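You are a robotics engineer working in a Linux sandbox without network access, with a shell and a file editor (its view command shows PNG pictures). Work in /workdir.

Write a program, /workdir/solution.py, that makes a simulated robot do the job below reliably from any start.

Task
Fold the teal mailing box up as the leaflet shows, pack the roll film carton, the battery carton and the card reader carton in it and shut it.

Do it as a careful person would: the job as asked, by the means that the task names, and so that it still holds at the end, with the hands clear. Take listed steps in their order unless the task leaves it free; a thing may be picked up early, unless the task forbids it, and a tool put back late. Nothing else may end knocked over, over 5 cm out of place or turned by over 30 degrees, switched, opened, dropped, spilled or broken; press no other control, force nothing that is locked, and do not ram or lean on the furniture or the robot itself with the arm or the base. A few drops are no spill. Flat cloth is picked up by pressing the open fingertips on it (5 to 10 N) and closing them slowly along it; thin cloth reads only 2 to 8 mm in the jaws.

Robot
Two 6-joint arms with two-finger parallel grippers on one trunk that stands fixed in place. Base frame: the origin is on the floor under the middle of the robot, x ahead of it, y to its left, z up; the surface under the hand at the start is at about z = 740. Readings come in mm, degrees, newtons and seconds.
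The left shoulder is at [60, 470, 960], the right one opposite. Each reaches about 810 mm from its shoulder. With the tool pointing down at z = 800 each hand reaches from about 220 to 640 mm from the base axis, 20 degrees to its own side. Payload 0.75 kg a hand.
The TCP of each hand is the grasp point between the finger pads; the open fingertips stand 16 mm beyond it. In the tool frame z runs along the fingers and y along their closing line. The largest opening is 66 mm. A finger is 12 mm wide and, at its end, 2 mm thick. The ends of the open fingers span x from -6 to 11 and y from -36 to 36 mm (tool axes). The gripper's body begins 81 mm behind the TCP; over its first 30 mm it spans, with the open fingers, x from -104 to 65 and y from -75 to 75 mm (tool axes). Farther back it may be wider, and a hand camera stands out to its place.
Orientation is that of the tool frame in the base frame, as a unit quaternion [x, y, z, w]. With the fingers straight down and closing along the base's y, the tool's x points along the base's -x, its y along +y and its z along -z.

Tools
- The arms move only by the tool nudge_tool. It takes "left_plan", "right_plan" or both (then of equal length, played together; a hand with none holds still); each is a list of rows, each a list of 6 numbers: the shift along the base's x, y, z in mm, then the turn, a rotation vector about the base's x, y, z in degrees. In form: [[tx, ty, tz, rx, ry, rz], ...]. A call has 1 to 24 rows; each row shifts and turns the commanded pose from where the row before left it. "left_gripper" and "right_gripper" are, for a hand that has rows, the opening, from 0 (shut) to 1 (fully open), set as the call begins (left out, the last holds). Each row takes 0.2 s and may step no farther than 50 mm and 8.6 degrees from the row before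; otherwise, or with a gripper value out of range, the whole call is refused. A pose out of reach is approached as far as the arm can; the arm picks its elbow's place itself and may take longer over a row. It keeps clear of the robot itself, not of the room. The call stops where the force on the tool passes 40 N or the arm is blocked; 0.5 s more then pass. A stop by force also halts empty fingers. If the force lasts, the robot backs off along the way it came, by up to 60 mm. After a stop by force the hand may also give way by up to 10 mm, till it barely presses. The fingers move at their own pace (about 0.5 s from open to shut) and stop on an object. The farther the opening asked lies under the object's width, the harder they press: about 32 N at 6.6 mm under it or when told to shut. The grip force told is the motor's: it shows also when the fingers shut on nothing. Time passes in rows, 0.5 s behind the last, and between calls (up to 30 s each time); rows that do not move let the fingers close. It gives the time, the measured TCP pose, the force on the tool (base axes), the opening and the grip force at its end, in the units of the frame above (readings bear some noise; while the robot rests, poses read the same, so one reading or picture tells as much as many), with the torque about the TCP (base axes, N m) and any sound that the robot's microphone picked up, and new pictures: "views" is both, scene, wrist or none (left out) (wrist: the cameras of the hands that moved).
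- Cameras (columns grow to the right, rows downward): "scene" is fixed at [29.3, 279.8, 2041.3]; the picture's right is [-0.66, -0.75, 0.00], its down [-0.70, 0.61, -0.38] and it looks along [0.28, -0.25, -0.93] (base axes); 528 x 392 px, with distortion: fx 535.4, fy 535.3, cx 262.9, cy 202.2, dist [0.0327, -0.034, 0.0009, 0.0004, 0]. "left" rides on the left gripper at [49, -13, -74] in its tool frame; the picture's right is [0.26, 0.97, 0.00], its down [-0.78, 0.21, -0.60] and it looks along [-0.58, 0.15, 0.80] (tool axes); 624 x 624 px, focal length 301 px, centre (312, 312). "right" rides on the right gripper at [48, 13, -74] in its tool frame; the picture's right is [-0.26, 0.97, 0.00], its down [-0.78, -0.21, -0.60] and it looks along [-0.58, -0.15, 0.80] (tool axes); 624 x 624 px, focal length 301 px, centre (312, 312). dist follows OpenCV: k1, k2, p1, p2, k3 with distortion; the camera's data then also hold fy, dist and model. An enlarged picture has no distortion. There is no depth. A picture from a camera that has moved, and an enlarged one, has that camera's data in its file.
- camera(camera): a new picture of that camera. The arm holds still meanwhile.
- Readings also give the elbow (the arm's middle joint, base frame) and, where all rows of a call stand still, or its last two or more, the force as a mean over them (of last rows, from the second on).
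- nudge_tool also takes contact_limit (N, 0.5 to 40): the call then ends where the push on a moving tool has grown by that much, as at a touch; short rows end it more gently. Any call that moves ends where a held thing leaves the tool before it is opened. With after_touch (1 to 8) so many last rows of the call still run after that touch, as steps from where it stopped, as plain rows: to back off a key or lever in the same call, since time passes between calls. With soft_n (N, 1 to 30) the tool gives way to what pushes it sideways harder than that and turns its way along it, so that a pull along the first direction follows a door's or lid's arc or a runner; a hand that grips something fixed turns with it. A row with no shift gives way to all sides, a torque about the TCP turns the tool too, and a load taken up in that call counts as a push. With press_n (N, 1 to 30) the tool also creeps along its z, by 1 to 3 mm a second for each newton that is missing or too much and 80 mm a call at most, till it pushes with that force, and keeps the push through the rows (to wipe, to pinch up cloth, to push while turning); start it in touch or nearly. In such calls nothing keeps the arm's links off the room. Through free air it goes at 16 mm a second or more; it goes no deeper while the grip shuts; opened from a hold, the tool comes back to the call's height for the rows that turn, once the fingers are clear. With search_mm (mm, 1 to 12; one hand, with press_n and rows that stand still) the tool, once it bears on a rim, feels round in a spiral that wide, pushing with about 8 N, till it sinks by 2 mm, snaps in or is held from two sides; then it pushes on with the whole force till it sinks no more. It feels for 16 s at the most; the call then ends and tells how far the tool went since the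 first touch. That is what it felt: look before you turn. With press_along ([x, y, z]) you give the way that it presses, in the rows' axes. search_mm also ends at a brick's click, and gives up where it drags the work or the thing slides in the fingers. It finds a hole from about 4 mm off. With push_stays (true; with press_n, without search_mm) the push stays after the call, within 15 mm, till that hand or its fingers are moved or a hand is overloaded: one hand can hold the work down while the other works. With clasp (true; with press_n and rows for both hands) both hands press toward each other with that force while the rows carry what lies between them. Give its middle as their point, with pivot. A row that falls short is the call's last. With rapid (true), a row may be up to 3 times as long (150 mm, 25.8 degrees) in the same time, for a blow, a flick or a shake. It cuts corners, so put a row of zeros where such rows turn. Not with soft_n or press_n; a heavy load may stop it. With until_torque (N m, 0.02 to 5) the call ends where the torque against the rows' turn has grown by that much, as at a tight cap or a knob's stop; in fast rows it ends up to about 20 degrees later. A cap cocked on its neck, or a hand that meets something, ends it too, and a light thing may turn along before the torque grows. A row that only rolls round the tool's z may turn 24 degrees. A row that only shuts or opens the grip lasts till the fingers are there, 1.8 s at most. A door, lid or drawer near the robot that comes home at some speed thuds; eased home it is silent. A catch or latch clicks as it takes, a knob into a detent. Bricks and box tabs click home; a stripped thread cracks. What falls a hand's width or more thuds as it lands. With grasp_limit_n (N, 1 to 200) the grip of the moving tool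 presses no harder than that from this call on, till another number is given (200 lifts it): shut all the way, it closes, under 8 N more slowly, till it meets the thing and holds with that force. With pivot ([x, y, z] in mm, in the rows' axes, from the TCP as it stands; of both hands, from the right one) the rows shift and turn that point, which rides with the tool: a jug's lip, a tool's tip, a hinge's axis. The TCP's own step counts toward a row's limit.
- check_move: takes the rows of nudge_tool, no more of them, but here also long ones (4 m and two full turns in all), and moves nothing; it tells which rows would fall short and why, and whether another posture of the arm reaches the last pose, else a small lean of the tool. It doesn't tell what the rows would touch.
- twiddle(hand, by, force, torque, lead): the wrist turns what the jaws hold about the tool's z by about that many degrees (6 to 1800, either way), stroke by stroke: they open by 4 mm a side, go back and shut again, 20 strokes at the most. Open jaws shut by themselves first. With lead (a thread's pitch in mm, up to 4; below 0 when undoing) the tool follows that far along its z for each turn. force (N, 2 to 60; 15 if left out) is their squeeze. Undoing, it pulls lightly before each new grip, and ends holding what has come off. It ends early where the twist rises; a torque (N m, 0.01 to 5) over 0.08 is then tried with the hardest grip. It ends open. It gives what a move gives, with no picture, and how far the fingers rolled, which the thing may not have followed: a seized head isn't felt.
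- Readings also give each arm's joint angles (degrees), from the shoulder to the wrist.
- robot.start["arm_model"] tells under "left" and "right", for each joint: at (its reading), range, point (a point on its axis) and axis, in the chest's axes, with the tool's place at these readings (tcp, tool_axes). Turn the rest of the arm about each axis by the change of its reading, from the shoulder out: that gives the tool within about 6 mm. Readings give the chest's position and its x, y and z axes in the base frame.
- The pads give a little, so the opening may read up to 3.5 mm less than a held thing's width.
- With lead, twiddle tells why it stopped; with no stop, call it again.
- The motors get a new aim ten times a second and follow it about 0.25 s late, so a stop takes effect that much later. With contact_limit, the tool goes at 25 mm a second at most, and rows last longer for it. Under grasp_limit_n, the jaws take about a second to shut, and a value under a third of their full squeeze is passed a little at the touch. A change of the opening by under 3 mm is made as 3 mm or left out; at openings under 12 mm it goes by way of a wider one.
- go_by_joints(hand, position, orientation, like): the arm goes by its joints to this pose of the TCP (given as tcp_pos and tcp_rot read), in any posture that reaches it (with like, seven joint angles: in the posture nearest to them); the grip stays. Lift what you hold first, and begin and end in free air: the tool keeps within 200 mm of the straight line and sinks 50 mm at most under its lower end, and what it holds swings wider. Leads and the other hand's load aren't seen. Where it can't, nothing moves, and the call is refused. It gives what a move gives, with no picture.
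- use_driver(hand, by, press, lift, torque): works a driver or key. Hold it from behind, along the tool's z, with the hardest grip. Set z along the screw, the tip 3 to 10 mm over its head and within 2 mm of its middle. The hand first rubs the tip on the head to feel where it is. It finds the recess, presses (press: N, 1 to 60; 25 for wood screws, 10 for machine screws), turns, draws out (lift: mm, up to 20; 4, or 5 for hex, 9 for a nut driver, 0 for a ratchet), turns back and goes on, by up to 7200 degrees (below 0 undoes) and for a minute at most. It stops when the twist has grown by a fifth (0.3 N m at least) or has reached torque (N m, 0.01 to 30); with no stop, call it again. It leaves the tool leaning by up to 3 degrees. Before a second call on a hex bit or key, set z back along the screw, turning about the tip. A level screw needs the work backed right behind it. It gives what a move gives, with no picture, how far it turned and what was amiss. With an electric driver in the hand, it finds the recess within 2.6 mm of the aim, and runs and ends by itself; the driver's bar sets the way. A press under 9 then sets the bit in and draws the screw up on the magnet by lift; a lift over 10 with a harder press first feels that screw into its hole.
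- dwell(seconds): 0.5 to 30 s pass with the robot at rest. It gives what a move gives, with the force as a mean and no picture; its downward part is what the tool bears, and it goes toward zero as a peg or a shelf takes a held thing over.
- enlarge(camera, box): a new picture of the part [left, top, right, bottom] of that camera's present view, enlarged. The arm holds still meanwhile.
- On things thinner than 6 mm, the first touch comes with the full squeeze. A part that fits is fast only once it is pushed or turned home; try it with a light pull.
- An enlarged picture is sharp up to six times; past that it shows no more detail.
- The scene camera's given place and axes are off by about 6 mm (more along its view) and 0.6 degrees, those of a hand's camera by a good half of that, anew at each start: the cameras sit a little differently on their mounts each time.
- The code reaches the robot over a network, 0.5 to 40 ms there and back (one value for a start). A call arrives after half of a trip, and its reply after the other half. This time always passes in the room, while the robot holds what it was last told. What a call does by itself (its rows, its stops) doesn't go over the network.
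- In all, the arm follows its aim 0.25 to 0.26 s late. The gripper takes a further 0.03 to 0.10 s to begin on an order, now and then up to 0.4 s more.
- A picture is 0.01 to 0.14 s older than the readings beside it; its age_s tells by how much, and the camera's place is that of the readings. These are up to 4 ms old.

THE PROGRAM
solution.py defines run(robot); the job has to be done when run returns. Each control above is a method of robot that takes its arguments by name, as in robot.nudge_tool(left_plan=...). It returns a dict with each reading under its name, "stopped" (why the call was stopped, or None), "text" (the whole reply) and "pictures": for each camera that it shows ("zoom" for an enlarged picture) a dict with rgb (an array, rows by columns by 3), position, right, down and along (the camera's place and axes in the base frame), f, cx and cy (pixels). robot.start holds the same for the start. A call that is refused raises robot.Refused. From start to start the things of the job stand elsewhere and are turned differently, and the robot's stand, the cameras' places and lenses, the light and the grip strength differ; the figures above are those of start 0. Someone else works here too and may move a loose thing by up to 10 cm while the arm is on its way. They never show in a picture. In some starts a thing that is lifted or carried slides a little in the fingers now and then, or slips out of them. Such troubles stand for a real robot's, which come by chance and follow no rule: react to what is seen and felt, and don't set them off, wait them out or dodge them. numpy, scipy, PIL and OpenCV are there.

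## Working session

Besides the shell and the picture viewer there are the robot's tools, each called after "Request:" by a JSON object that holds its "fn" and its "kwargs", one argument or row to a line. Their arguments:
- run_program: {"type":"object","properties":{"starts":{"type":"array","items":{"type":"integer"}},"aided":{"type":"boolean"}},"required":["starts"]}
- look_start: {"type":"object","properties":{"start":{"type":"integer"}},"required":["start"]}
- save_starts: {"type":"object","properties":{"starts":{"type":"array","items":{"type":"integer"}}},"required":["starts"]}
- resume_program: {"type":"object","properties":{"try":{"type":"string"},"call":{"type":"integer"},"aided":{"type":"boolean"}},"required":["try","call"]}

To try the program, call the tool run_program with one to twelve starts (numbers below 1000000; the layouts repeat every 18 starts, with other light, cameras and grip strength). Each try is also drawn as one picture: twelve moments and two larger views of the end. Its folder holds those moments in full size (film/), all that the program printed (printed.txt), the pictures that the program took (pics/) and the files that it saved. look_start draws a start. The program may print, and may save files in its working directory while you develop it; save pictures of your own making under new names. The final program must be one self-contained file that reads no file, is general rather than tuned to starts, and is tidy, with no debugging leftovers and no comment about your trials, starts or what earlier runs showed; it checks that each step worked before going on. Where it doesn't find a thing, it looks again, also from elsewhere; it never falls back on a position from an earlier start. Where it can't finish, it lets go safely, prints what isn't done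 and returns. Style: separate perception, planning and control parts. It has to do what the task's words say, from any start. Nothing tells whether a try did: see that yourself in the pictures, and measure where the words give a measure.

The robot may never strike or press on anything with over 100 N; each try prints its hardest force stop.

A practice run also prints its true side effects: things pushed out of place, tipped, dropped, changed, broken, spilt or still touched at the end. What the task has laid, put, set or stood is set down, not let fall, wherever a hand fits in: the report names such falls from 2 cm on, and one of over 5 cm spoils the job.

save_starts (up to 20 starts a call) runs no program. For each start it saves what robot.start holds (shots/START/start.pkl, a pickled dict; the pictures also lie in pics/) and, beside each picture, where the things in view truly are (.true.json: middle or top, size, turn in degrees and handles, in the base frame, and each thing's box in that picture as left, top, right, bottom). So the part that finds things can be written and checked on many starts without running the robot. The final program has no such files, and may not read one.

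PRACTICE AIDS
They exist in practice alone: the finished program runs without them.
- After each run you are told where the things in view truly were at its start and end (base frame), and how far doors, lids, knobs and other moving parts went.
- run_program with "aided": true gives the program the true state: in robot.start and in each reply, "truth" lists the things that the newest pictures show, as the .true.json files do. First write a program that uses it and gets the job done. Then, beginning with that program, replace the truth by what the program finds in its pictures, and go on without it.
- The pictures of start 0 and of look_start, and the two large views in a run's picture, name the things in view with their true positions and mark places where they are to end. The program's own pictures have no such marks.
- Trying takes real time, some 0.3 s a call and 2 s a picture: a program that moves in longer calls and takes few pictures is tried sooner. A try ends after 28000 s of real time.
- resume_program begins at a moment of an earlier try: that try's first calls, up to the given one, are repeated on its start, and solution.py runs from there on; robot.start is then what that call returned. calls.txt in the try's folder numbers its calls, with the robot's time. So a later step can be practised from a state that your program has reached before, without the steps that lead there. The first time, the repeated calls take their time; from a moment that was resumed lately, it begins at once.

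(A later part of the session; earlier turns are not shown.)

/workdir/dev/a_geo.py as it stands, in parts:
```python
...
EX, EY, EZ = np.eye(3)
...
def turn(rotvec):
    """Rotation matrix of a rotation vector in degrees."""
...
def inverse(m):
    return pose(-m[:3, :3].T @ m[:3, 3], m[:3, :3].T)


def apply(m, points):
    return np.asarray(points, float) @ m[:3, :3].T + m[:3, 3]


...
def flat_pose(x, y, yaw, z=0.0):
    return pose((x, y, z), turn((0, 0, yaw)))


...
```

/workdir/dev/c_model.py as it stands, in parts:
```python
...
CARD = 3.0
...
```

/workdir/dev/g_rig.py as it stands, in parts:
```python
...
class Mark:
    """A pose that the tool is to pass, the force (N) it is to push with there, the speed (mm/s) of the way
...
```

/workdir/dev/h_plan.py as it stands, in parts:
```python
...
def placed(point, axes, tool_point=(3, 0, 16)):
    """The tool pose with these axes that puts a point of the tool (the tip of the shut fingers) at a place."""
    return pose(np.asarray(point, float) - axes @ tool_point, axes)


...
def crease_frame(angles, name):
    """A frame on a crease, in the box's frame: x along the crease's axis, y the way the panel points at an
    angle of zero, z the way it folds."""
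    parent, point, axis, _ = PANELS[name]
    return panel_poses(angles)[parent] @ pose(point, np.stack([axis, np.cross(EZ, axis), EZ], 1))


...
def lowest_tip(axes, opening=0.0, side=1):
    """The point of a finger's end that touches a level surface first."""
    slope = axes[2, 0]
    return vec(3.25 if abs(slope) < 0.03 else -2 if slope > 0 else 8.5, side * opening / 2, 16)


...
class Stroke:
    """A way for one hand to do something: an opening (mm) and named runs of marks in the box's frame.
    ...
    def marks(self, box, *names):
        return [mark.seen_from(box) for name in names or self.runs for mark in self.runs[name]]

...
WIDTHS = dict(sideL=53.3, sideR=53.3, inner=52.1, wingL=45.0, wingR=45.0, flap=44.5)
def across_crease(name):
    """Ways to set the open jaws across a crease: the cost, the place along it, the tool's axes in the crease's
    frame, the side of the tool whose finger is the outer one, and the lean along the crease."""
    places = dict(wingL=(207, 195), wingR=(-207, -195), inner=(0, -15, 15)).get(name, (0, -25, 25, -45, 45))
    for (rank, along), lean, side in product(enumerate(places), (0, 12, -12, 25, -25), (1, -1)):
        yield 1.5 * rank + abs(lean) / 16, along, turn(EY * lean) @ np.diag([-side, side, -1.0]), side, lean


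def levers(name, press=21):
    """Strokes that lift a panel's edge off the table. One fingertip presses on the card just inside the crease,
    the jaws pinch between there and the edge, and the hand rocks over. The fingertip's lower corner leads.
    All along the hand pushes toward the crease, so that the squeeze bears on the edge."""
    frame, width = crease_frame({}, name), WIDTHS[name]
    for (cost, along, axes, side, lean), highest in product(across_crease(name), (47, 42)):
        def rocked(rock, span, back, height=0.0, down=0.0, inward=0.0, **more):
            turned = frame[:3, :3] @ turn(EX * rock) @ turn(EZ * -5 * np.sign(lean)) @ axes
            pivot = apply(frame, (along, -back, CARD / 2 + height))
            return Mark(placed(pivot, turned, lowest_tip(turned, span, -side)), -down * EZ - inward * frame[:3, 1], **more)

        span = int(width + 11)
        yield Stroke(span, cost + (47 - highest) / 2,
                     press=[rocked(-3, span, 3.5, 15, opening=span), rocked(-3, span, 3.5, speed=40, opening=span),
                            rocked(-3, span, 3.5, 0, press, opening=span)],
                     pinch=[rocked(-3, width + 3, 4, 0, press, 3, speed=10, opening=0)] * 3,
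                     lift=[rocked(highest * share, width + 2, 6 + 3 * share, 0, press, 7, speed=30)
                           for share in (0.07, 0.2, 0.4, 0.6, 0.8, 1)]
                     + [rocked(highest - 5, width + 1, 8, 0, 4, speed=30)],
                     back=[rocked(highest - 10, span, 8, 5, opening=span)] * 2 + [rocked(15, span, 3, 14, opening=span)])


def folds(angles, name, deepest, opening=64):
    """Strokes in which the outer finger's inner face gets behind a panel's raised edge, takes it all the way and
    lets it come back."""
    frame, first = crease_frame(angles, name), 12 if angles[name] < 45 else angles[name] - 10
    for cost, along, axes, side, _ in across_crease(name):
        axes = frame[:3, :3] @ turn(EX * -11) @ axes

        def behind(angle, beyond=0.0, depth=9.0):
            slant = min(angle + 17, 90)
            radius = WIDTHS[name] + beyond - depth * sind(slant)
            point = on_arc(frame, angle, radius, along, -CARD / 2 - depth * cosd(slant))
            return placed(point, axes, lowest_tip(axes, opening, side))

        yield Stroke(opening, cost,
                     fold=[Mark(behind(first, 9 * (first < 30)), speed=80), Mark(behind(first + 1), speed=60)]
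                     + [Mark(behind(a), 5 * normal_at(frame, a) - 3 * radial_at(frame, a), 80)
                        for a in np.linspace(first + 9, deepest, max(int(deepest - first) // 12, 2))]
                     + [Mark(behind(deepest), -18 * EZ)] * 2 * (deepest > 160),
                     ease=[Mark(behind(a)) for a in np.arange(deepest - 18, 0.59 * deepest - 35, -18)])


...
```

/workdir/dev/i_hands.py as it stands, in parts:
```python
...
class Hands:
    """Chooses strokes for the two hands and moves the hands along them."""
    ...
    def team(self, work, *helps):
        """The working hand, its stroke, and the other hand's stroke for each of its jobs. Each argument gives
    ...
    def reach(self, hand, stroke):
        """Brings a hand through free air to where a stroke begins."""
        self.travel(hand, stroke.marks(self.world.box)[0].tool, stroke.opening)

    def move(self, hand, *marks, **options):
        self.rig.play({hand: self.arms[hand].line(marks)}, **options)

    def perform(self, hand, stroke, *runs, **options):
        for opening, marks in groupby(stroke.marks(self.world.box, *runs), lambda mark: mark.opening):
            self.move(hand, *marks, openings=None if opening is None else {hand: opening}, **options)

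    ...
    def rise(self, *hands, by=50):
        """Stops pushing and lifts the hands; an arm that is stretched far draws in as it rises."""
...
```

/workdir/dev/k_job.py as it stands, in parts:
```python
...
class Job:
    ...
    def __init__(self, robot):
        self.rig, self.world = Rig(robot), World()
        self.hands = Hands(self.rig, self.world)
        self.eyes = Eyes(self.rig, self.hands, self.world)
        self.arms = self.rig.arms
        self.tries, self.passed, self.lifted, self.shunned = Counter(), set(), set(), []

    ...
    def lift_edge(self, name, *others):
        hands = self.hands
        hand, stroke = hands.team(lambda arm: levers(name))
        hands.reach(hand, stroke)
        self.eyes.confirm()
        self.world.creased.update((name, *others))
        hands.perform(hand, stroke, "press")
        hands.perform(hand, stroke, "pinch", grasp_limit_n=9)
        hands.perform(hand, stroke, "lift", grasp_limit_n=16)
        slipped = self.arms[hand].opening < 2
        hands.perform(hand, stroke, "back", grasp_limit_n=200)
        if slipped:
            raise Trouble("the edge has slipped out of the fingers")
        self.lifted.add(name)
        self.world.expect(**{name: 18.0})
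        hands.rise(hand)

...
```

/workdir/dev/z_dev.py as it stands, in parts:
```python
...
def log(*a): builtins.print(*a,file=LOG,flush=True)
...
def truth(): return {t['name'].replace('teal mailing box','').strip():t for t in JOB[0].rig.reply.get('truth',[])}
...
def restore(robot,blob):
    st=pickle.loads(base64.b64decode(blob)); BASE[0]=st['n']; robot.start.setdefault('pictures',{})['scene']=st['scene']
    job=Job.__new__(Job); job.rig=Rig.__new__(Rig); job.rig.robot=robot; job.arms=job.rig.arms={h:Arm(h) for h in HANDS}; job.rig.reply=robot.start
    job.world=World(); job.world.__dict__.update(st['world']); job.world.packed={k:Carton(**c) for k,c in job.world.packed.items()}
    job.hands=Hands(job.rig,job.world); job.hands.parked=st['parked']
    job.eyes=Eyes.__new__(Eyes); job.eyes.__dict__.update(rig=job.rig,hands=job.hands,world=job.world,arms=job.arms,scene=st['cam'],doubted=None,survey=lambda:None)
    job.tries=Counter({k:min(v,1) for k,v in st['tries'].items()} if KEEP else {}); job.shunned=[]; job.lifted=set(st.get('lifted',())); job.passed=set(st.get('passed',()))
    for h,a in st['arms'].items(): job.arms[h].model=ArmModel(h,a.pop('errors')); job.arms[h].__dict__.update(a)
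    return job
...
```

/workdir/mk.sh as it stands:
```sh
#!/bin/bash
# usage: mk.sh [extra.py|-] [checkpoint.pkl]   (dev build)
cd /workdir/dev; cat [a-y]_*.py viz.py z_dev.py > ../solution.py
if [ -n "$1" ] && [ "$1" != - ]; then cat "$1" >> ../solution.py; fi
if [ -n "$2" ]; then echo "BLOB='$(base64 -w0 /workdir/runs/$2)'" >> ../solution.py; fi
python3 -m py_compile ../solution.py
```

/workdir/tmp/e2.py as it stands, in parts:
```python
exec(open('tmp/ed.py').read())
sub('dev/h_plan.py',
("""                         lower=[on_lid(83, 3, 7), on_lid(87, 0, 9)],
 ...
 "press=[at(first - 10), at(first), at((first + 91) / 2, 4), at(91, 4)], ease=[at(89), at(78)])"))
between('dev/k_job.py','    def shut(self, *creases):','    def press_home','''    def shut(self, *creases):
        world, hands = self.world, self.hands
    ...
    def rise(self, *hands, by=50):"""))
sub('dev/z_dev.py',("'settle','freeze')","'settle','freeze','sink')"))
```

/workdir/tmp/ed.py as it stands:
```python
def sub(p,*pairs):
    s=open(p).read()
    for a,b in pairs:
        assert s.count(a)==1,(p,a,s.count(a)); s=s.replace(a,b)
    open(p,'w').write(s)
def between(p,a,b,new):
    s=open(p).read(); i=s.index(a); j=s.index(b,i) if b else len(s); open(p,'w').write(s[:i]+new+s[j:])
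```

```bash
cd /workdir; cat > tmp/xlev.py <<'EOF'

def levers(name, press=21):
    frame, width = crease_frame({}, name), WIDTHS[name]
    for (cost, along, axes, side, lean), highest in product(across_crease(name), (47, 42)):
        def rocked(rock, span, back, height=0.0, down=0.0, inward=0.0, **more):
            turned = frame[:3, :3] @ turn(EX * rock) @ turn(EZ * -5 * np.sign(lean)) @ axes
            pivot = apply(frame, (along, -back, CARD / 2 + height))
            return Mark(placed(pivot, turned, lowest_tip(turned, span, -side)), -down * EZ - inward * frame[:3, 1], **more)

        span = int(min(width + 11 + BACK, 65)); b=span-width-7.5
        yield Stroke(span, cost + (47 - highest) / 2,
                     press=[rocked(-3, span, b, 15, opening=span), rocked(-3, span, b, speed=40, opening=span),
                            rocked(-3, span, b, 0, press, opening=span)],
                     pinch=[rocked(-3, width + b, b, 0, press, 3, speed=10, opening=0)] * 3,
                     lift=[rocked(highest * share, width + b - 2, b + 2 + 3 * share, 0, press, INW, speed=30)
                           for share in (0.07, 0.2, 0.4, 0.6, 0.8, 1)]
                     + [rocked(highest - 5, width + b - 3, b + 4, 0, 4, speed=30)],
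                     back=[rocked(highest - 10, span, 8, 5, opening=span)] * 2 + [rocked(15, span, 3, 14, opening=span)])
BACK=0; INW=7; LIM=(9,9,11,11,11,11,11,11)
def main(job):
    hands=job.hands; name='wingR'; w=job.world
    hand, stroke = hands.team(lambda arm: levers(name))
    hands.reach(hand, stroke)
    def tips():
        a=job.arms[hand]; T=truth()['']; m=inverse(flat_pose(*T['centre'][:2],T['yaw'],w.box[2,3]))@a.tool
        log('     tips',*[apply(m,(-2,s*a.opening/2,16))[::2] for s in(-1,1)])
    hands.perform(hand, stroke, "press"); tips()
    hands.perform(hand, stroke, "pinch", grasp_limit_n=LIM[0]); tips()
    for mark,l in zip(stroke.marks(w.box,'lift'),LIM[1:]):
        hands.move(hand,mark,grasp_limit_n=l); tips()
    hands.perform(hand, stroke, "back", grasp_limit_n=200)
    hands.rise(hand)
EOF
cat > lev.sh <<'EOF'
#!/bin/bash
d=$(ls -d runs/* | tail -1); sed -E 's/(front|top|inner|ear[FB][LR]|side[LR])=[0-9]+ ?//g' $d/log.txt | grep -v worth | awk '/tips/{print p " |" $0; next}{p=$0}' | sed -E 's/ +/ /g' | cut -c1-150
EOF
chmod +x lev.sh; ./mk.sh /workdir/tmp/xlev.py 057_start19/ck/288.pkl
```

```text
(no output)
```

Request:
{"fn": "resume_program", "kwargs": {
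  "try": "057_start19",
  "call": 288,
  "aided": true
}}

```text
start 19: the program ran to its end; ended at 678 s after 12 calls; force stops 0; side effects: none; picture: runs/061_start19/film.png
truly, at the start (base frame, mm): teal mailing box middle [360.0, 111.0, 741.0], turned -12.0 degrees; roll film carton middle [604.0, -172.0, 762.0], turned 100.0 degrees; teal mailing box inside top [361.0, 112.0, 743.0], turned -12.0 degrees; battery carton middle [519.0, -177.0, 759.0], turned 91.0 degrees; card reader carton middle [435.0, -190.0, 758.0], turned 99.0 degrees; teal mailing box left side middle [250.0, 135.0, 741.0], turned to -0.0 degrees (shut 90.0, open 0.0); teal mailing box front wall middle [340.0, 15.0, 741.0], turned to -0.0 degrees (shut 90.0, open 0.0); teal mailing box back wall middle [381.0, 207.0, 741.0], turned to -0.0 degrees (shut 90.0, open 0.0); teal mailing box left front ear middle [229.0, 39.0, 741.0], turned to -0.0 degrees (shut 90.0, open 0.0); teal mailing box left back ear middle [271.0, 230.0, 741.0], turned to 0.0 degrees (shut 90.0, open 0.0); teal mailing box wall top middle [333.0, -14.0, 741.0], turned to -0.0 degrees (shut 90.0, open 0.0); teal mailing box right side middle [471.0, 87.0, 741.0], turned to -0.0 degrees (shut 90.0, open 0.0); teal mailing box inner wall middle [327.0, -43.0, 741.0], turned to 0.0 degrees (shut 90.0, open 0.0); teal mailing box right front ear middle [450.0, -8.0, 741.0], turned to -0.0 degrees (shut 90.0, open 0.0); teal mailing box right back ear middle [492.0, 182.0, 741.0], turned to 0.0 degrees (shut 90.0, open 0.0); teal mailing box lid middle [401.0, 298.0, 741.0], turned to 0.0 degrees (shut 90.0, open 0.0)
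truly, at the end (base frame, mm): teal mailing box middle [323.0, 54.0, 742.0], turned 9.0 degrees; roll film carton middle [604.0, -172.0, 762.0], turned 100.0 degrees; teal mailing box inside top [323.0, 55.0, 743.0], turned 9.0 degrees; battery carton middle [519.0, -177.0, 759.0], turned 91.0 degrees; card reader carton middle [435.0, -190.0, 758.0], turned 99.0 degrees; teal mailing box right lid wing middle [391.0, 262.0, 749.0], turned to 22.0 degrees (shut 90.0, open 0.0); teal mailing box lid middle [292.0, 242.0, 741.0], turned to 0.0 degrees (shut 90.0, open 0.0); teal mailing box right back ear middle [369.0, 139.0, 768.0], turned to 71.9 degrees (shut 90.0, open 0.0); teal mailing box lid flap middle [278.0, 330.0, 742.0], turned to 0.1 degrees (shut 90.0, open 0.0); teal mailing box back wall middle [307.0, 151.0, 742.0], turned to -0.0 degrees (shut 90.0, open 0.0); teal mailing box right side middle [409.0, 68.0, 768.0], turned to 89.1 degrees (shut 90.0, open 0.0); teal mailing box left back ear middle [253.0, 119.0, 768.0], turned to 73.7 degrees (shut 90.0, open 0.0); teal mailing box left lid wing middle [191.0, 229.0, 742.0], turned to 0.6 degrees (shut 90.0, open 0.0); teal mailing box left side middle [237.0, 39.0, 768.0], turned to 89.2 degrees (shut 90.0, open 0.0); teal mailing box wall top middle [334.0, -14.0, 795.0], turned to 86.3 degrees (shut 90.0, open 0.0); teal mailing box inner wall middle [334.0, -10.0, 769.0], turned to 92.9 degrees (shut 90.0, open 0.0)
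truly, parts that move: teal mailing box left side turns from 90 (shut) to 0 (open) degrees: -0 at the start, -0 to 89.2 on the way, 89.2 at the end; teal mailing box front wall turns from 90 (shut) to 0 (open) degrees: -0 at the start, -0 to -0 on the way, -0 at the end; teal mailing box back wall turns from 90 (shut) to 0 (open) degrees: -0 at the start, -0.1 to -0 on the way, -0 at the end; teal mailing box left front ear turns from 90 (shut) to 0 (open) degrees: -0 at the start, -0 to -0 on the way, -0 at the end; teal mailing box left back ear turns from 90 (shut) to 0 (open) degrees: 0 at the start, 0 to 73.7 on the way, 73.7 at the end; teal mailing box wall top turns from 90 (shut) to 0 (open) degrees: -0 at the start, -0 to 86.3 on the way, 86.3 at the end; teal mailing box right side turns from 90 (shut) to 0 (open) degrees: -0 at the start, -0 to 89.2 on the way, 89.1 at the end; teal mailing box inner wall turns from 90 (shut) to 0 (open) degrees: 0 at the start, 0 to 92.9 on the way, 92.9 at the end
```

```bash
cd /workdir; ./lev.sh
```

```text
 #290 press L[105 199 3] e[-2 1 1] F[-3 4 25] o54.9 T 336 56 10 | tips [79. 3.7] [133.7 0.8]
 #291 pinch L[105 198 3] e[2 0 0] F[11 -6 8] o50.2 T 337 57 9 | tips [77.1 3.2] [127.2 0.8]
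 #292 L[98 197 6] e[-2 -0 0] F[11 -7 8] o49.8 T 329 55 9 wingR=7 | tips [78.1 3.2] [127.7 5.8]
 #293 L[96 197 8] e[-3 -1 0] F[7 -4 8] o46.9 T 328 54 9 wingR=14 | tips [80. 3.5] [126.2 11. ]
 #294 L[94 197 12] e[-3 -1 0] F[9 -5 7] o42.8 T 325 54 9 wingR=22 | tips [84. 3.8] [124.4 17.4]
 #295 L[93 197 15] e[-2 -1 -0] F[6 -3 20] o42.4 T 325 54 9 wingR=31 | tips [84. 4.] [121.6 23.6]
 #296 L[90 196 18] e[-2 -2 0] F[6 -1 21] o42.0 T 325 54 9 wingR=41 | tips [83.9 4.6] [117.2 30.1]
 #297 L[88 196 21] e[-1 -2 -0] F[7 -4 19] o41.6 T 325 54 9 wingR=50 | tips [83.6 4.7] [112.2 34.9]
 #298 L[90 197 21] e[-2 -1 2] F[-0 1 1] o24.9 T 324 54 9 wingR=22 | tips [91.4 12. ] [109.9 28.6]
```

```bash
cd /workdir; cat > tmp/e3.py <<'EOF'
exec(open('tmp/ed.py').read())
between('dev/h_plan.py','        span = int(width + 11)','def folds(','''        span = min(int(width + 16), 65)
        back = span - width - 7.5
        yield Stroke(span, cost + (47 - highest) / 2,
                     press=[rocked(-3, span, back, 15, opening=span), rocked(-3, span, back, speed=40, opening=span),
                            rocked(-3, span, back, 0, press, opening=span)],
                     pinch=[rocked(-3, width + back, back, 0, press, 3, speed=10, opening=0)] * 3,
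                     lift=[rocked(highest * share, width + back - 2, back + 2 + 3 * share, 0, press, 7, speed=30)
                           for share in (0.07, 0.2, 0.4, 0.6, 0.8, 1)]
                     + [rocked(highest - 5, width + back - 3, back + 4, 0, 4, speed=30)],
                     back=[rocked(highest - 10, span, back + 4, 5, opening=span)] * 2
                     + [rocked(15, span, back, 14, opening=span)])


''')
sub('dev/k_job.py',
("""        hands.perform(hand, stroke, "lift", grasp_limit_n=16)
""","""        hands.perform(hand, stroke, "lift", grasp_limit_n=(10, 13, 9, 16)[self.levered[name] % 4])
        self.levered[name] += 1
"""),
("self.tries, self.passed, self.lifted, self.shunned = Counter(), set(), set(), []","self.tries, self.levered, self.passed, self.lifted, self.shunned = Counter(), Counter(), set(), set(), []"))
sub('dev/z_dev.py',("job.shunned=[];","job.shunned=[]; job.levered=Counter();"))
EOF
python3 tmp/e3.py; cat > tmp/xlev.py <<'EOF'

_perform=Hands.perform
def perform(self,hand,stroke,*runs,**o):
    if runs==('lift',) and 'pinch' in stroke.runs:
        for mark in stroke.marks(self.world.box,'lift'):
            self.move(hand,mark,**o); a=self.arms[hand]; T=truth().get('')
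            if T:
                m=inverse(flat_pose(*T['centre'][:2],T['yaw'],self.world.box[2,3]))@a.tool
                log('     tips',*[apply(m,(3,s*a.opening/2,16)).round() for s in(-1,1)])
    else: _perform(self,hand,stroke,*runs,**o)
Hands.perform=perform
STOP=lambda job,what: what in('folding the left side wall','folding the right wing')
EOF
./mk.sh /workdir/tmp/xlev.py
```

```text
(no output)
```

Request:
{"fn": "run_program", "kwargs": {
  "starts": [22,28,19],
  "aided": true
}}

```text
start 22: the program ran to its end; ended at 243 s after 105 calls; force stops 0; side effects: none; picture: runs/062_start22/film.png
truly, at the start (base frame, mm): teal mailing box middle [487.0, 131.0, 741.0], turned 26.0 degrees; roll film carton middle [401.0, -154.0, 762.0], turned -78.0 degrees; teal mailing box inside top [487.0, 133.0, 743.0], turned 26.0 degrees; battery carton middle [485.0, -145.0, 759.0], turned -87.0 degrees; card reader carton middle [569.0, -129.0, 758.0], turned -79.0 degrees; teal mailing box left back ear middle [343.0, 168.0, 741.0], turned to 0.0 degrees (shut 90.0, open 0.0); teal mailing box left side middle [386.0, 81.0, 741.0], turned to -0.0 degrees (shut 90.0, open 0.0); teal mailing box left front ear middle [429.0, -6.0, 741.0], turned to -0.0 degrees (shut 90.0, open 0.0); mail order work board middle [485.0, -142.0, 744.0], turned -82.0 degrees; teal mailing box left lid wing middle [310.0, 260.0, 741.0], turned to 0.0 degrees (shut 90.0, open 0.0); teal mailing box back wall middle [444.0, 219.0, 741.0], turned to -0.0 degrees (shut 90.0, open 0.0); teal mailing box lid middle [403.0, 303.0, 741.0], turned to 0.0 degrees (shut 90.0, open 0.0); teal mailing box front wall middle [531.0, 43.0, 741.0], turned to -0.0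 degrees (shut 90.0, open 0.0); teal mailing box inner wall middle [557.0, -10.0, 741.0], turned to -0.0 degrees (shut 90.0, open 0.0); teal mailing box wall top middle [544.0, 16.0, 741.0], turned to -0.0 degrees (shut 90.0, open 0.0); white plug middle [550.0, -280.0, 745.0], turned -90.0 degrees
truly, at the end (base frame, mm): teal mailing box middle [392.0, 152.0, 742.0], turned 7.0 degrees; roll film carton middle [401.0, -154.0, 762.0], turned -78.0 degrees; teal mailing box inside top [392.0, 154.0, 743.0], turned 7.0 degrees; battery carton middle [485.0, -145.0, 759.0], turned -87.0 degrees; card reader carton middle [569.0, -129.0, 758.0], turned -79.0 degrees; teal mailing box lid flap middle [359.0, 430.0, 742.0], turned to 0.0 degrees (shut 90.0, open 0.0); teal mailing box left lid wing middle [268.0, 333.0, 742.0], turned to 0.7 degrees (shut 90.0, open 0.0); teal mailing box lid middle [370.0, 342.0, 741.0], turned to 0.0 degrees (shut 90.0, open 0.0); teal mailing box right lid wing middle [471.0, 358.0, 742.0], turned to 0.3 degrees (shut 90.0, open 0.0); teal mailing box left back ear middle [270.0, 236.0, 749.0], turned to 0.1 degrees (shut 90.0, open 0.0); teal mailing box back wall middle [381.0, 250.0, 742.0], turned to -0.0 degrees (shut 90.0, open 0.0); teal mailing box right back ear middle [477.0, 261.0, 766.0], turned to -0.6 degrees (shut 90.0, open 0.0); yellow plug middle [539.0, -351.0, 747.0], turned -90.0 degrees; blue plug middle [550.0, 660.0, 746.0], turned -90.0 degrees; green plug middle [547.0, -314.0, 746.0], turned -90.0 degrees; white plug middle [550.0, -280.0, 745.0], turned -90.0 degrees
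truly, parts that move: teal mailing box left back ear turns from 90 (shut) to 0 (open) degrees: 0 at the start, 0 to 0.1 on the way, 0.1 at the end; teal mailing box left side turns from 90 (shut) to 0 (open) degrees: -0 at the start, -0 to 49 on the way, 16.6 at the end; teal mailing box left front ear turns from 90 (shut) to 0 (open) degrees: -0 at the start, -0 to 0.2 on the way, 0.2 at the end; teal mailing box left lid wing turns from 90 (shut) to 0 (open) degrees: 0 at the start, 0 to 0.7 on the way, 0.7 at the end; teal mailing box back wall turns from 90 (shut) to 0 (open) degrees: -0 at the start, -0.1 to 0.1 on the way, -0 at the end; teal mailing box lid turns from 90 (shut) to 0 (open) degrees: 0 at the start, -0.1 to 0.2 on the way, 0 at the end; teal mailing box front wall turns from 90 (shut) to 0 (open) degrees: -0 at the start, -0 to 0.4 on the way, 0 at the end; teal mailing box inner wall turns from 90 (shut) to 0 (open) degrees: -0 at the start, -0 to 0.1 on the way, 0.1 at the end

start 28: the program ran to its end; ended at 241 s after 112 calls; force stops 0; side effects: none; picture: runs/062_start28/film.png
truly, at the start (base frame, mm): teal mailing box middle [398.0, 139.0, 741.0], turned 28.0 degrees; roll film carton middle [391.0, -219.0, 762.0], turned -65.0 degrees; teal mailing box inside top [397.0, 140.0, 743.0], turned 28.0 degrees; battery carton middle [471.0, -191.0, 759.0], turned -74.0 degrees; card reader carton middle [549.0, -156.0, 758.0], turned -66.0 degrees; teal mailing box left side middle [298.0, 85.0, 741.0], turned to -0.0 degrees (shut 90.0, open 0.0); teal mailing box left front ear middle [344.0, -1.0, 741.0], turned to -0.0 degrees (shut 90.0, open 0.0); teal mailing box front wall middle [444.0, 52.0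, 741.0], turned to -0.0 degrees (shut 90.0, open 0.0); teal mailing box wall top middle [458.0, 26.0, 741.0], turned to -0.0 degrees (shut 90.0, open 0.0); teal mailing box inner wall middle [472.0, 0.0, 741.0], turned to -0.0 degrees (shut 90.0, open 0.0); teal mailing box left back ear middle [252.0, 171.0, 741.0], turned to 0.0 degrees (shut 90.0, open 0.0); mail order work board middle [470.0, -188.0, 744.0], turned -69.0 degrees; teal mailing box back wall middle [351.0, 225.0, 741.0], turned to -0.0 degrees (shut 90.0, open 0.0); white plug middle [550.0, -330.0, 745.0], turned -90.0 degrees; green plug middle [547.0, -364.0, 746.0], turned -90.0 degrees; teal mailing box right side middle [497.0, 192.0, 741.0], turned to -0.0 degrees (shut 90.0, open 0.0)
truly, at the end (base frame, mm): teal mailing box middle [402.0, 160.0, 742.0], turned 9.0 degrees; roll film carton middle [391.0, -219.0, 762.0], turned -65.0 degrees; teal mailing box inside top [402.0, 162.0, 743.0], turned 9.0 degrees; battery carton middle [471.0, -191.0, 759.0], turned -74.0 degrees; card reader carton middle [549.0, -156.0, 758.0], turned -66.0 degrees; teal mailing box lid flap middle [358.0, 437.0, 742.0], turned to 0.0 degrees (shut 90.0, open 0.0); teal mailing box left lid wing middle [270.0, 336.0, 742.0], turned to 0.3 degrees (shut 90.0, open 0.0); teal mailing box lid middle [372.0, 349.0, 742.0], turned to 0.0 degrees (shut 90.0, open 0.0); teal mailing box right lid wing middle [472.0, 369.0, 742.0], turned to 0.3 degrees (shut 90.0, open 0.0); teal mailing box left back ear middle [276.0, 239.0, 749.0], turned to 0.1 degrees (shut 90.0, open 0.0); teal mailing box back wall middle [386.0, 258.0, 741.0], turned to -0.0 degrees (shut 90.0, open 0.0); teal mailing box right back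 ear middle [481.0, 272.0, 766.0], turned to -0.4 degrees (shut 90.0, open 0.0); yellow plug middle [539.0, -401.0, 747.0], turned -90.0 degrees; green plug middle [547.0, -364.0, 746.0], turned -90.0 degrees; blue plug middle [550.0, 610.0, 746.0], turned -90.0 degrees; white plug middle [550.0, -330.0, 745.0], turned -90.0 degrees
truly, parts that move: teal mailing box left side turns from 90 (shut) to 0 (open) degrees: -0 at the start, -0 to 49.1 on the way, 15.6 at the end; teal mailing box left front ear turns from 90 (shut) to 0 (open) degrees: -0 at the start, -0 to 0.3 on the way, 0.3 at the end; teal mailing box front wall turns from 90 (shut) to 0 (open) degrees: -0 at the start, -0 to 0.7 on the way, 0.6 at the end; teal mailing box wall top turns from 90 (shut) to 0 (open) degrees: -0 at the start, -0 to 0.6 on the way, 0.5 at the end; teal mailing box inner wall turns from 90 (shut) to 0 (open) degrees: -0 at the start, -0 to 0.1 on the way, 0 at the end; teal mailing box left back ear turns from 90 (shut) to 0 (open) degrees: 0 at the start, 0 to 0.1 on the way, 0.1 at the end; teal mailing box back wall turns from 90 (shut) to 0 (open) degrees: -0 at the start, -0.1 to 0.1 on the way, -0 at the end; teal mailing box right side turns from 90 (shut) to 0 (open) degrees: -0 at the start, -0 to 139 on the way, 69 at the end
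While lifting the left side wall: the edge has slipped out of the fingers

start 19: the program ran to its end; ended at 227 s after 104 calls; force stops 0; side effects: none; picture: runs/062_start19/film.png
truly, at the start (base frame, mm): teal mailing box middle [360.0, 111.0, 741.0], turned -12.0 degrees; roll film carton middle [604.0, -172.0, 762.0], turned 100.0 degrees; teal mailing box inside top [361.0, 112.0, 743.0], turned -12.0 degrees; battery carton middle [519.0, -177.0, 759.0], turned 91.0 degrees; card reader carton middle [435.0, -190.0, 758.0], turned 99.0 degrees; teal mailing box left side middle [250.0, 135.0, 741.0], turned to -0.0 degrees (shut 90.0, open 0.0); teal mailing box front wall middle [340.0, 15.0, 741.0], turned to -0.0 degrees (shut 90.0, open 0.0); teal mailing box back wall middle [381.0, 207.0, 741.0], turned to -0.0 degrees (shut 90.0, open 0.0); teal mailing box left front ear middle [229.0, 39.0, 741.0], turned to -0.0 degrees (shut 90.0, open 0.0); teal mailing box left back ear middle [271.0, 230.0, 741.0], turned to 0.0 degrees (shut 90.0, open 0.0); teal mailing box wall top middle [333.0, -14.0, 741.0], turned to -0.0 degrees (shut 90.0, open 0.0); teal mailing box right side middle [471.0, 87.0, 741.0], turned to -0.0 degrees (shut 90.0, open 0.0); teal mailing box inner wall middle [327.0, -43.0, 741.0], turned to 0.0 degrees (shut 90.0, open 0.0); teal mailing box right front ear middle [450.0, -8.0, 741.0], turned to -0.0 degrees (shut 90.0, open 0.0); teal mailing box right back ear middle [492.0, 182.0, 741.0], turned to 0.0 degrees (shut 90.0, open 0.0); teal mailing box lid middle [401.0, 298.0, 741.0], turned to 0.0 degrees (shut 90.0, open 0.0)
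truly, at the end (base frame, mm): teal mailing box middle [405.0, 158.0, 741.0], turned 7.0 degrees; roll film carton middle [604.0, -172.0, 762.0], turned 100.0 degrees; teal mailing box inside top [405.0, 159.0, 743.0], turned 7.0 degrees; battery carton middle [519.0, -177.0, 759.0], turned 91.0 degrees; card reader carton middle [435.0, -190.0, 758.0], turned 99.0 degrees; teal mailing box lid flap middle [372.0, 436.0, 742.0], turned to 0.0 degrees (shut 90.0, open 0.0); blue plug middle [499.0, 610.0, 746.0], turned -90.0 degrees; teal mailing box left lid wing middle [281.0, 339.0, 742.0], turned to 0.3 degrees (shut 90.0, open 0.0); red plug middle [499.0, 650.0, 746.0], turned -90.0 degrees; teal mailing box lid middle [383.0, 348.0, 742.0], turned to -0.0 degrees (shut 90.0, open 0.0); yellow plug middle [489.0, -401.0, 747.0], turned -90.0 degrees; green plug middle [497.0, -364.0, 746.0], turned -90.0 degrees; white plug middle [500.0, -330.0, 745.0], turned -90.0 degrees; teal mailing box right lid wing middle [484.0, 363.0, 742.0], turned to 0.2 degrees (shut 90.0, open 0.0); teal mailing box left back ear middle [283.0, 242.0, 749.0], turned to 0.1 degrees (shut 90.0, open 0.0); teal mailing box back wall middle [394.0, 255.0, 742.0], turned to 0.0 degrees (shut 90.0, open 0.0)
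truly, parts that move: teal mailing box left side turns from 90 (shut) to 0 (open) degrees: -0 at the start, -0 to 49.4 on the way, 16.1 at the end; teal mailing box front wall turns from 90 (shut) to 0 (open) degrees: -0 at the start, -0 to 0.4 on the way, 0.2 at the end; teal mailing box back wall turns from 90 (shut) to 0 (open) degrees: -0 at the start, -0.1 to 0.1 on the way, 0 at the end; teal mailing box left front ear turns from 90 (shut) to 0 (open) degrees: -0 at the start, -0 to 0.1 on the way, 0.1 at the end; teal mailing box left back ear turns from 90 (shut) to 0 (open) degrees: 0 at the start, 0 to 0.1 on the way, 0.1 at the end; teal mailing box wall top turns from 90 (shut) to 0 (open) degrees: -0 at the start, -0 to 0.4 on the way, 0.4 at the end; teal mailing box right side turns from 90 (shut) to 0 (open) degrees: -0 at the start, -0 to 138.3 on the way, 68.9 at the end; teal mailing box inner wall turns from 90 (shut) to 0 (open) degrees: 0 at the start, 0 to 0 on the way, -0 at the end
```

```bash
cd /workdir; for d in runs/062_*; do echo $d; sed -E 's/(front|top|inner|ear[FB][LR])=[0-9]+ ?//g' $d/log.txt | grep -v worth | awk '/^==.*lifting|PRINT/{print} /tips/{print p " |" $0; next}{p=$0}' | sed -E 's/ +/ /g; s/[LR]\[[^]]*\] e\[[^]]*\] //' | cut -c1-130; done
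```

```text
runs/062_start19
== #34 t=91 real=131 lifting the right side wall 1
 #39 F[10 -3 12] o53.8 T 310 156 4 sideR=6 | tips [87. -2. 4.] [141. -2. 6.]
 #40 F[12 -6 12] o53.6 T 310 156 4 sideR=12 | tips [87. -2. 4.] [140. -2. 12.]
 #41 F[10 -6 11] o53.2 T 310 155 5 sideR=22 | tips [86. -3. 4.] [137. -3. 21.]
 #42 F[10 -6 10] o49.6 T 308 155 5 sideR=31 | tips [90. -3. 5.] [134. -3. 28.]
 #43 F[6 -1 23] o49.8 T 308 155 5 sideR=40 | tips [89. -4. 5.] [129. -4. 35.]
 #44 F[6 -0 20] o49.8 T 308 155 5 sideR=49 | tips [88. -4. 5.] [123. -4. 41.]
 #45 F[-0 -0 -0] o28.1 T 307 155 4 sideR=20 | tips [99. -3. 14.] [120. -3. 32.]
== #87 t=199 real=298 lifting the left side wall 1
 #92 F[-11 7 21] o51.5 T 396 159 6 sideL=6 sideR=69 | tips [-138. -4. 7.] [-87. -4. 4.]
 #93 F[-12 8 22] o51.3 T 396 159 6 sideL=11 sideR=69 | tips [-137. -4. 12.] [-87. -4. 4.]
 #94 F[-12 8 22] o51.1 T 396 159 7 sideL=21 sideR=69 | tips [-134. -2. 20.] [-86. -2. 4.]
 #95 F[-14 7 23] o50.7 T 397 159 7 sideL=31 sideR=69 | tips [-131. -2. 28.] [-86. -2. 5.]
 #96 F[-13 7 24] o50.4 T 397 159 7 sideL=40 sideR=69 | tips [-126. -1. 35.] [-86. -2. 5.]
 #97 F[-15 9 25] o50.0 T 397 159 7 sideL=49 sideR=69 | tips [-120. -1. 41.] [-85. -2. 5.]
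 #98 F[-1 2 -0] o22.4 T 402 160 7 sideL=20 sideR=69 | tips [-115. -1. 28.] [-98. -1. 13.]
runs/062_start22
== #42 t=115 real=151 lifting the right side wall 1
 #47 F[12 -6 11] o54.5 T 301 154 7 sideR=6 | tips [88. 1. 4.] [142. 2. 7.]
 #48 F[11 -6 12] o54.3 T 301 154 7 sideR=12 | tips [87. 1. 4.] [141. 2. 12.]
 #49 F[9 -6 13] o53.8 T 300 154 7 sideR=23 | tips [88. 1. 4.] [139. 2. 21.]
 #50 F[8 -1 11] o49.7 T 297 154 7 sideR=30 | tips [91. 1. 5.] [135. 1. 28.]
 #51 F[2 2 24] o49.8 T 297 154 7 sideR=39 | tips [91. -0. 5.] [131. 1. 35.]
 #52 F[5 0 23] o49.7 T 297 154 7 sideR=48 | tips [90. -0. 5.] [125. 0. 41.]
 #53 F[0 1 -0] o45.4 T 297 154 7 sideR=44 | tips [94. -0. 8.] [128. -0. 39.]
== #79 t=192 real=270 lifting the left side wall 1
 #84 F[-11 10 23] o55.5 T 386 153 8 sideL=5 sideR=69 | tips [-136. 2. 7.] [-80. 7. 5.]
 #85 F[-12 8 23] o55.4 T 387 153 8 sideL=12 sideR=69 | tips [-135. 2. 13.] [-81. 7. 5.]
 #86 F[-14 10 23] o54.9 T 388 153 8 sideL=22 sideR=69 | tips [-133. 2. 22.] [-81. 7. 5.]
 #87 F[-14 11 25] o54.3 T 388 153 8 sideL=32 sideR=69 | tips [-128. 2. 30.] [-80. 7. 5.]
 #88 F[-15 9 24] o53.6 T 388 153 8 sideL=42 sideR=69 | tips [-122. 3. 38.] [-79. 7. 6.]
 #89 F[-13 7 22] o51.2 T 391 154 8 sideL=49 sideR=69 | tips [-118. 3. 42.] [-83. 7. 5.]
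 #90 F[-3 3 0] o24.4 T 392 155 9 sideL=22 sideR=69 | tips [-112. 5. 31.] [-94. 7. 14.]
runs/062_start28
== #31 t=86 real=115 lifting the right side wall 1
 #36 F[10 -6 10] o51.3 T 308 153 12 sideR=5 | tips [91. -3. 4.] [142. -3. 6.]
 #37 F[11 -7 11] o51.3 T 307 152 12 sideR=11 | tips [91. -2. 4.] [142. -2. 12.]
 #38 F[10 -7 11] o51.0 T 307 152 12 sideR=21 | tips [91. -2. 4.] [139. -2. 20.]
 #39 F[9 -7 11] o50.5 T 307 152 12 sideR=30 | tips [91. -2. 5.] [135. -2. 28.]
 #40 F[4 1 24] o49.9 T 307 152 12 sideR=40 | tips [91. -2. 5.] [131. -3. 35.]
 #41 F[5 0 23] o49.6 T 307 152 12 sideR=49 | tips [90. -2. 5.] [124. -2. 41.]
 #42 F[-0 4 2] o32.2 T 307 152 11 sideR=20 | tips [98. -1. 13.] [122. -1. 34.]
== #70 t=167 real=234 lifting the left side wall 1
 #75 F[-5 5 18] o49.6 T 383 157 9 sideR=69 | tips [-130. 0. 7.] [-81. 5. 5.]
 #76 F[-3 5 17] o30.7 T 382 157 9 sideR=69 | tips [-111. 1. 9.] [-81. 4. 5.]
 #77 F[-2 4 12] o15.7 T 378 156 9 sideR=69 | tips [-96. 5. 10.] [-81. 6. 5.]
 #78 F[-6 7 7] o0.0 T 370 156 8 sideR=69 | tips [-82. 7. 5.] [-82. 7. 5.]
 #79 F[-8 10 4] o0.0 T 370 158 7 sideR=69 | tips [-80. 5. 6.] [-80. 5. 6.]
 #80 F[-10 9 4] o0.0 T 370 158 7 sideR=69 | tips [-76. 6. 8.] [-76. 6. 8.]
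 #81 F[9 -11 -7] o0.0 T 370 158 7 sideR=69 | tips [-84. -3. 19.] [-84. -3. 19.]
PRINT While lifting the left side wall: the edge has slipped out of the fingers
== #97 t=216 real=309 lifting the left side wall 2
 #102 F[-11 6 21] o54.5 T 391 157 8 sideL=6 sideR=69 | tips [-136. -1. 7.] [-82. 3. 5.]
 #103 F[-12 8 21] o54.2 T 391 157 8 sideL=12 sideR=69 | tips [-135. -1. 13.] [-81. 3. 5.]
 #104 F[-12 7 22] o53.9 T 391 157 8 sideL=22 sideR=69 | tips [-132. -1. 22.] [-81. 3. 5.]
 #105 F[-12 6 21] o50.2 T 392 157 8 sideL=31 sideR=69 | tips [-128. -1. 29.] [-84. 3. 6.]
 #106 F[-12 5 21] o49.0 T 395 159 8 sideL=40 sideR=69 | tips [-124. -3. 36.] [-85. 2. 6.]
 #107 F[-13 6 22] o49.0 T 395 159 8 sideL=49 sideR=69 | tips [-118. -2. 42.] [-84. 2. 7.]
 #108 F[6 -9 -2] o30.4 T 397 159 9 sideL=21 sideR=69 | tips [-115. 1. 34.] [-93. 3. 14.]
```

```bash
cd /workdir; for d in runs/062_start28 runs/062_start22 runs/062_start19; do awk '/^==/{on=($0~/lifting the left side/)} on&&/ (press|pinch) [LR]\[|worth/' $d/log.txt | cut -c1-120; done; grep -E 'fit|calib' runs/062_start28/log.txt | cut -c1-140
```

```text
  worth 13.5
  #73 press L[-116 3 4] e[-1 1 1] F[2 -0 28] o64.7 T 381 158 9 sideR=69
  #74 pinch L[-117 3 3] e[-6 1 1] F[-12 12 26] o61.5 T 378 157 9 sideR=69
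  worth 15.2
  #100 press L[-116 2 3] e[-1 0 1] F[1 1 27] o64.7 T 387 158 8 sideR=69
  #101 pinch L[-117 2 3] e[-6 -1 1] F[-11 9 26] o61.5 T 384 157 8 sideR=69
  worth 15.2
  #82 press L[-116 4 4] e[-1 2 1] F[0 3 29] o64.2 T 383 155 8 sideR=69
  #83 pinch L[-118 4 4] e[-6 2 1] F[-12 10 30] o61.0 T 381 154 7 sideR=69
  worth 15.9
  #90 press L[-115 1 3] e[0 1 2] F[3 -2 26] o64.4 T 391 159 7 sideR=69
  #91 pinch L[-114 1 3] e[-3 1 1] F[-7 4 24] o52.2 T 390 159 7 sideR=69
  calib 13 [401.1 138.5 739. ] 28.3 T 398 139 28 
  #31 fit 0.92 as 0.04 box [317.9 153.6] 11.1  | T 315 154 11 
  #48 fit 0.94 as 0.04 box [307.1 152.3] 11.3 sideR=15 | T 304 153 11 
  #59 fit 0.93 as 0.03 box [307.  152.5] 11.3 sideR=70 | T 304 153 11 
  #70 fit 0.95 as 0.02 box [384.  157.6] 9.2 sideR=69 | T 381 158 9 
  #85 fit 0.94 as 0.02 box [373.6 157.4] 7.5 sideR=69 | T 370 158 7 
  #97 fit 0.93 as 0.02 box [390.1 157.5] 8.0 sideR=69 | T 387 158 8 
  #112 fit 0.94 as 0.02 box [405.5 160.2] 9.2 sideL=15 sideR=69 | T 402 160 9 
```

```bash
cd /workdir; cat > tmp/e4.py <<'EOF'
exec(open('tmp/ed.py').read())
between('dev/h_plan.py','def levers(','def folds(','''def levers(name, press=21):
    """Strokes that lift a panel's edge off the table. One finger comes down just inside the crease and the other
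    slides up to the edge. The jaws pinch between the two places and the hand rocks over, the fingertip's lower corner
    leading. All along it pushes toward the crease, so that the squeeze bears on the edge."""
    frame, inset = crease_frame({}, name), 5.5 if name == "inner" else 10
    span = int(WIDTHS[name] + inset + 2)
    for (cost, along, axes, side, lean), highest in product(across_crease(name), (45, 40)):
        def rocked(rock, span, back, height=0.0, down=0.0, inward=0.0, **more):
            turned = frame[:3, :3] @ turn(EX * rock) @ turn(EZ * -5 * np.sign(lean)) @ axes
            pivot = apply(frame, (along, -inset - back, CARD / 2 + height))
            return Mark(placed(pivot, turned, lowest_tip(turned, span, -side)), -down * EZ - inward * frame[:3, 1], **more)

        yield Stroke(span, cost + (45 - highest) / 2,
                     press=[rocked(-3, span, -6, 15, opening=span), rocked(-3, span, -6, 0, 6, speed=40, opening=span),
                            rocked(-3, span, 0, 0, 6, 5, speed=20, opening=span), rocked(-3, span, 0, 0, press, opening=span)],
                     pinch=[rocked(-3, span - 4, 0, 0, press, 3, speed=10, opening=0)] * 3,
                     lift=[rocked(highest * share, span - 6, 1 + 2 * share, 0, press, 7, speed=30)
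                           for share in (0.02, 0.2, 0.4, 0.6, 0.8, 1)]
                     + [rocked(highest - 5, span - 7, 2, 0, 4, speed=30)],
                     back=[rocked(highest - 10, span, -1, 5, opening=span)] * 2 + [rocked(15, span, -6, 14, opening=span)])


''')
EOF
python3 tmp/e4.py; ./mk.sh /workdir/tmp/xlev.py; sed -i 's/^STOP=.*/STOP=lambda job,what: what in("folding the left side wall","folding the right wing")/' tmp/xlev.py; grep -E '^==.*lifting the left side' runs/062_start28/log.txt
```

```text
== #70 t=167 real=234 lifting the left side wall 1
== #97 t=216 real=309 lifting the left side wall 2
```

```bash
cd /workdir; ./mk.sh /workdir/tmp/xlev.py 062_start28/ck/070.pkl
```

```text
(no output)
```

Request:
{"fn": "resume_program", "kwargs": {
  "try": "062_start28",
  "call": 70,
  "aided": true
}}

```text
start 28: the program ran to its end; ended at 267 s after 52 calls; force stops 0; side effects: none; picture: runs/063_start28/film.png
truly, at the start (base frame, mm): teal mailing box middle [398.0, 139.0, 741.0], turned 28.0 degrees; roll film carton middle [391.0, -219.0, 762.0], turned -65.0 degrees; teal mailing box inside top [397.0, 140.0, 743.0], turned 28.0 degrees; battery carton middle [471.0, -191.0, 759.0], turned -74.0 degrees; card reader carton middle [549.0, -156.0, 758.0], turned -66.0 degrees; teal mailing box left side middle [298.0, 85.0, 741.0], turned to -0.0 degrees (shut 90.0, open 0.0); teal mailing box left front ear middle [344.0, -1.0, 741.0], turned to -0.0 degrees (shut 90.0, open 0.0); teal mailing box front wall middle [444.0, 52.0, 741.0], turned to -0.0 degrees (shut 90.0, open 0.0); teal mailing box wall top middle [458.0, 26.0, 741.0], turned to -0.0 degrees (shut 90.0, open 0.0); teal mailing box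 inner wall middle [472.0, 0.0, 741.0], turned to -0.0 degrees (shut 90.0, open 0.0); teal mailing box left back ear middle [252.0, 171.0, 741.0], turned to 0.0 degrees (shut 90.0, open 0.0); mail order work board middle [470.0, -188.0, 744.0], turned -69.0 degrees; teal mailing box back wall middle [351.0, 225.0, 741.0], turned to -0.0 degrees (shut 90.0, open 0.0); white plug middle [550.0, -330.0, 745.0], turned -90.0 degrees; green plug middle [547.0, -364.0, 746.0], turned -90.0 degrees; teal mailing box right side middle [497.0, 192.0, 741.0], turned to -0.0 degrees (shut 90.0, open 0.0)
truly, at the end (base frame, mm): teal mailing box middle [392.0, 155.0, 742.0], turned 7.0 degrees; roll film carton middle [391.0, -219.0, 762.0], turned -65.0 degrees; teal mailing box inside top [392.0, 157.0, 743.0], turned 7.0 degrees; battery carton middle [471.0, -191.0, 759.0], turned -74.0 degrees; card reader carton middle [549.0, -156.0, 758.0], turned -66.0 degrees; teal mailing box lid flap middle [357.0, 433.0, 741.0], turned to 0.0 degrees (shut 90.0, open 0.0); teal mailing box left lid wing middle [267.0, 336.0, 742.0], turned to 0.3 degrees (shut 90.0, open 0.0); teal mailing box lid middle [368.0, 345.0, 741.0], turned to 0.0 degrees (shut 90.0, open 0.0); teal mailing box right lid wing middle [469.0, 361.0, 742.0], turned to 0.3 degrees (shut 90.0, open 0.0); teal mailing box left back ear middle [269.0, 238.0, 750.0], turned to 0.1 degrees (shut 90.0, open 0.0); teal mailing box back wall middle [380.0, 253.0, 742.0], turned to -0.0 degrees (shut 90.0, open 0.0); yellow plug middle [539.0, -401.0, 747.0], turned -90.0 degrees; teal mailing box right back ear middle [475.0, 264.0, 766.0], turned to -0.4 degrees (shut 90.0, open 0.0); green plug middle [547.0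, -364.0, 746.0], turned -90.0 degrees; blue plug middle [550.0, 610.0, 746.0], turned -90.0 degrees; white plug middle [550.0, -330.0, 745.0], turned -90.0 degrees
truly, parts that move: teal mailing box left side turns from 90 (shut) to 0 (open) degrees: -0 at the start, -0 to 48 on the way, 17.4 at the end; teal mailing box left front ear turns from 90 (shut) to 0 (open) degrees: -0 at the start, -0 to 0.3 on the way, 0.2 at the end; teal mailing box front wall turns from 90 (shut) to 0 (open) degrees: -0 at the start, -0 to 0.4 on the way, 0 at the end; teal mailing box wall top turns from 90 (shut) to 0 (open) degrees: -0 at the start, -0 to 0.5 on the way, 0.5 at the end; teal mailing box inner wall turns from 90 (shut) to 0 (open) degrees: -0 at the start, -0 to 0.1 on the way, 0 at the end; teal mailing box left back ear turns from 90 (shut) to 0 (open) degrees: 0 at the start, 0 to 0.1 on the way, 0.1 at the end; teal mailing box back wall turns from 90 (shut) to 0 (open) degrees: -0 at the start, -0.1 to 0.1 on the way, -0 at the end; teal mailing box right side turns from 90 (shut) to 0 (open) degrees: -0 at the start, -0 to 139 on the way, 69 at the end
While lifting the left side wall: the edge has slipped out of the fingers
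```

```bash
cd /workdir; grep -E ' (press|pinch) ' runs/063*/log.txt | cut -c1-110; ./lev.sh; ./mk.sh /workdir/tmp/xlev.py 057_start19/ck/288.pkl
```

```text
  #73 press L[-115 3 3] e[-6 1 1] F[-3 2 31] o66.1 T 381 158 9 sideR=69
  #74 pinch L[-115 3 3] e[-8 1 1] F[-13 12 30] o65.2 T 380 158 9 sideR=69
  #100 press L[-115 1 3] e[-6 1 1] F[-5 4 28] o65.5 T 391 156 9 sideR=69
  #101 pinch L[-114 0 2] e[-7 1 1] F[-12 9 28] o61.5 T 391 156 9 sideR=69
 #75 L[-107 2 5] e[-2 -1 0] F[-11 9 20] o57.4 T 384 158 10 | tips [-136. 1. 5.] [-79. 5. 5.]
 #76 L[-106 1 9] e[-1 -1 0] F[-12 8 22] o57.1 T 385 158 10 | tips [-135. 1. 13.] [-78. 5. 5.]
 #77 L[-96 3 10] e[7 1 -3] F[-1 -1 16] o36.8 T 384 158 10 | tips [-113. 3. 16.] [-78. 5. 5.]
 #78 L[-92 7 9] e[9 4 -8] F[-3 5 10] o16.2 T 379 159 9 | tips [-94. 3. 13.] [-80. 5. 6.]
 #79 L[-91 11 6] e[6 9 -15] F[-7 9 5] o0.0 T 375 159 8 | tips [-83. 7. 6.] [-83. 7. 6.]
 #80 L[-88 12 8] e[6 9 -16] F[-8 9 3] o0.0 T 375 159 8 | tips [-80. 7. 8.] [-80. 7. 8.]
 #81 L[-96 3 19] e[0 1 -3] F[8 -10 -6] o0.0 T 375 159 8 | tips [-88. -2. 19.] [-88. -2. 19.]
 #102 L[-106 -1 4] e[-1 -0 1] F[-12 7 21] o54.8 T 396 157 9 | tips [-135. -1. 4.] [-81. -1. 4.]
 #103 L[-106 -1 8] e[-1 -1 0] F[-12 7 22] o54.5 T 397 157 9 | tips [-135. -1. 12.] [-81. -1. 4.]
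 #104 L[-103 -1 12] e[-1 -1 0] F[-13 7 22] o53.9 T 397 157 9 | tips [-132. -1. 21.] [-81. -2. 4.]
 #105 L[-102 -1 16] e[-2 -1 -1] F[-13 6 21] o50.5 T 398 157 9 | tips [-129. -1. 27.] [-84. -1. 5.]
 #106 L[-100 -1 19] e[-2 -1 -1] F[-15 7 22] o50.2 T 399 157 9 | tips [-125. -1. 34.] [-84. -1. 5.]
 #107 L[-96 -1 23] e[-2 -1 -1] F[-15 7 21] o49.9 T 399 157 9 | tips [-119. -1. 40.] [-84. -1. 5.]
 #108 L[-96 -1 25] e[0 -1 3] F[4 -5 -4] o37.4 T 406 158 9 | tips [-123. -1. 36.] [-94. -1. 13.]
```

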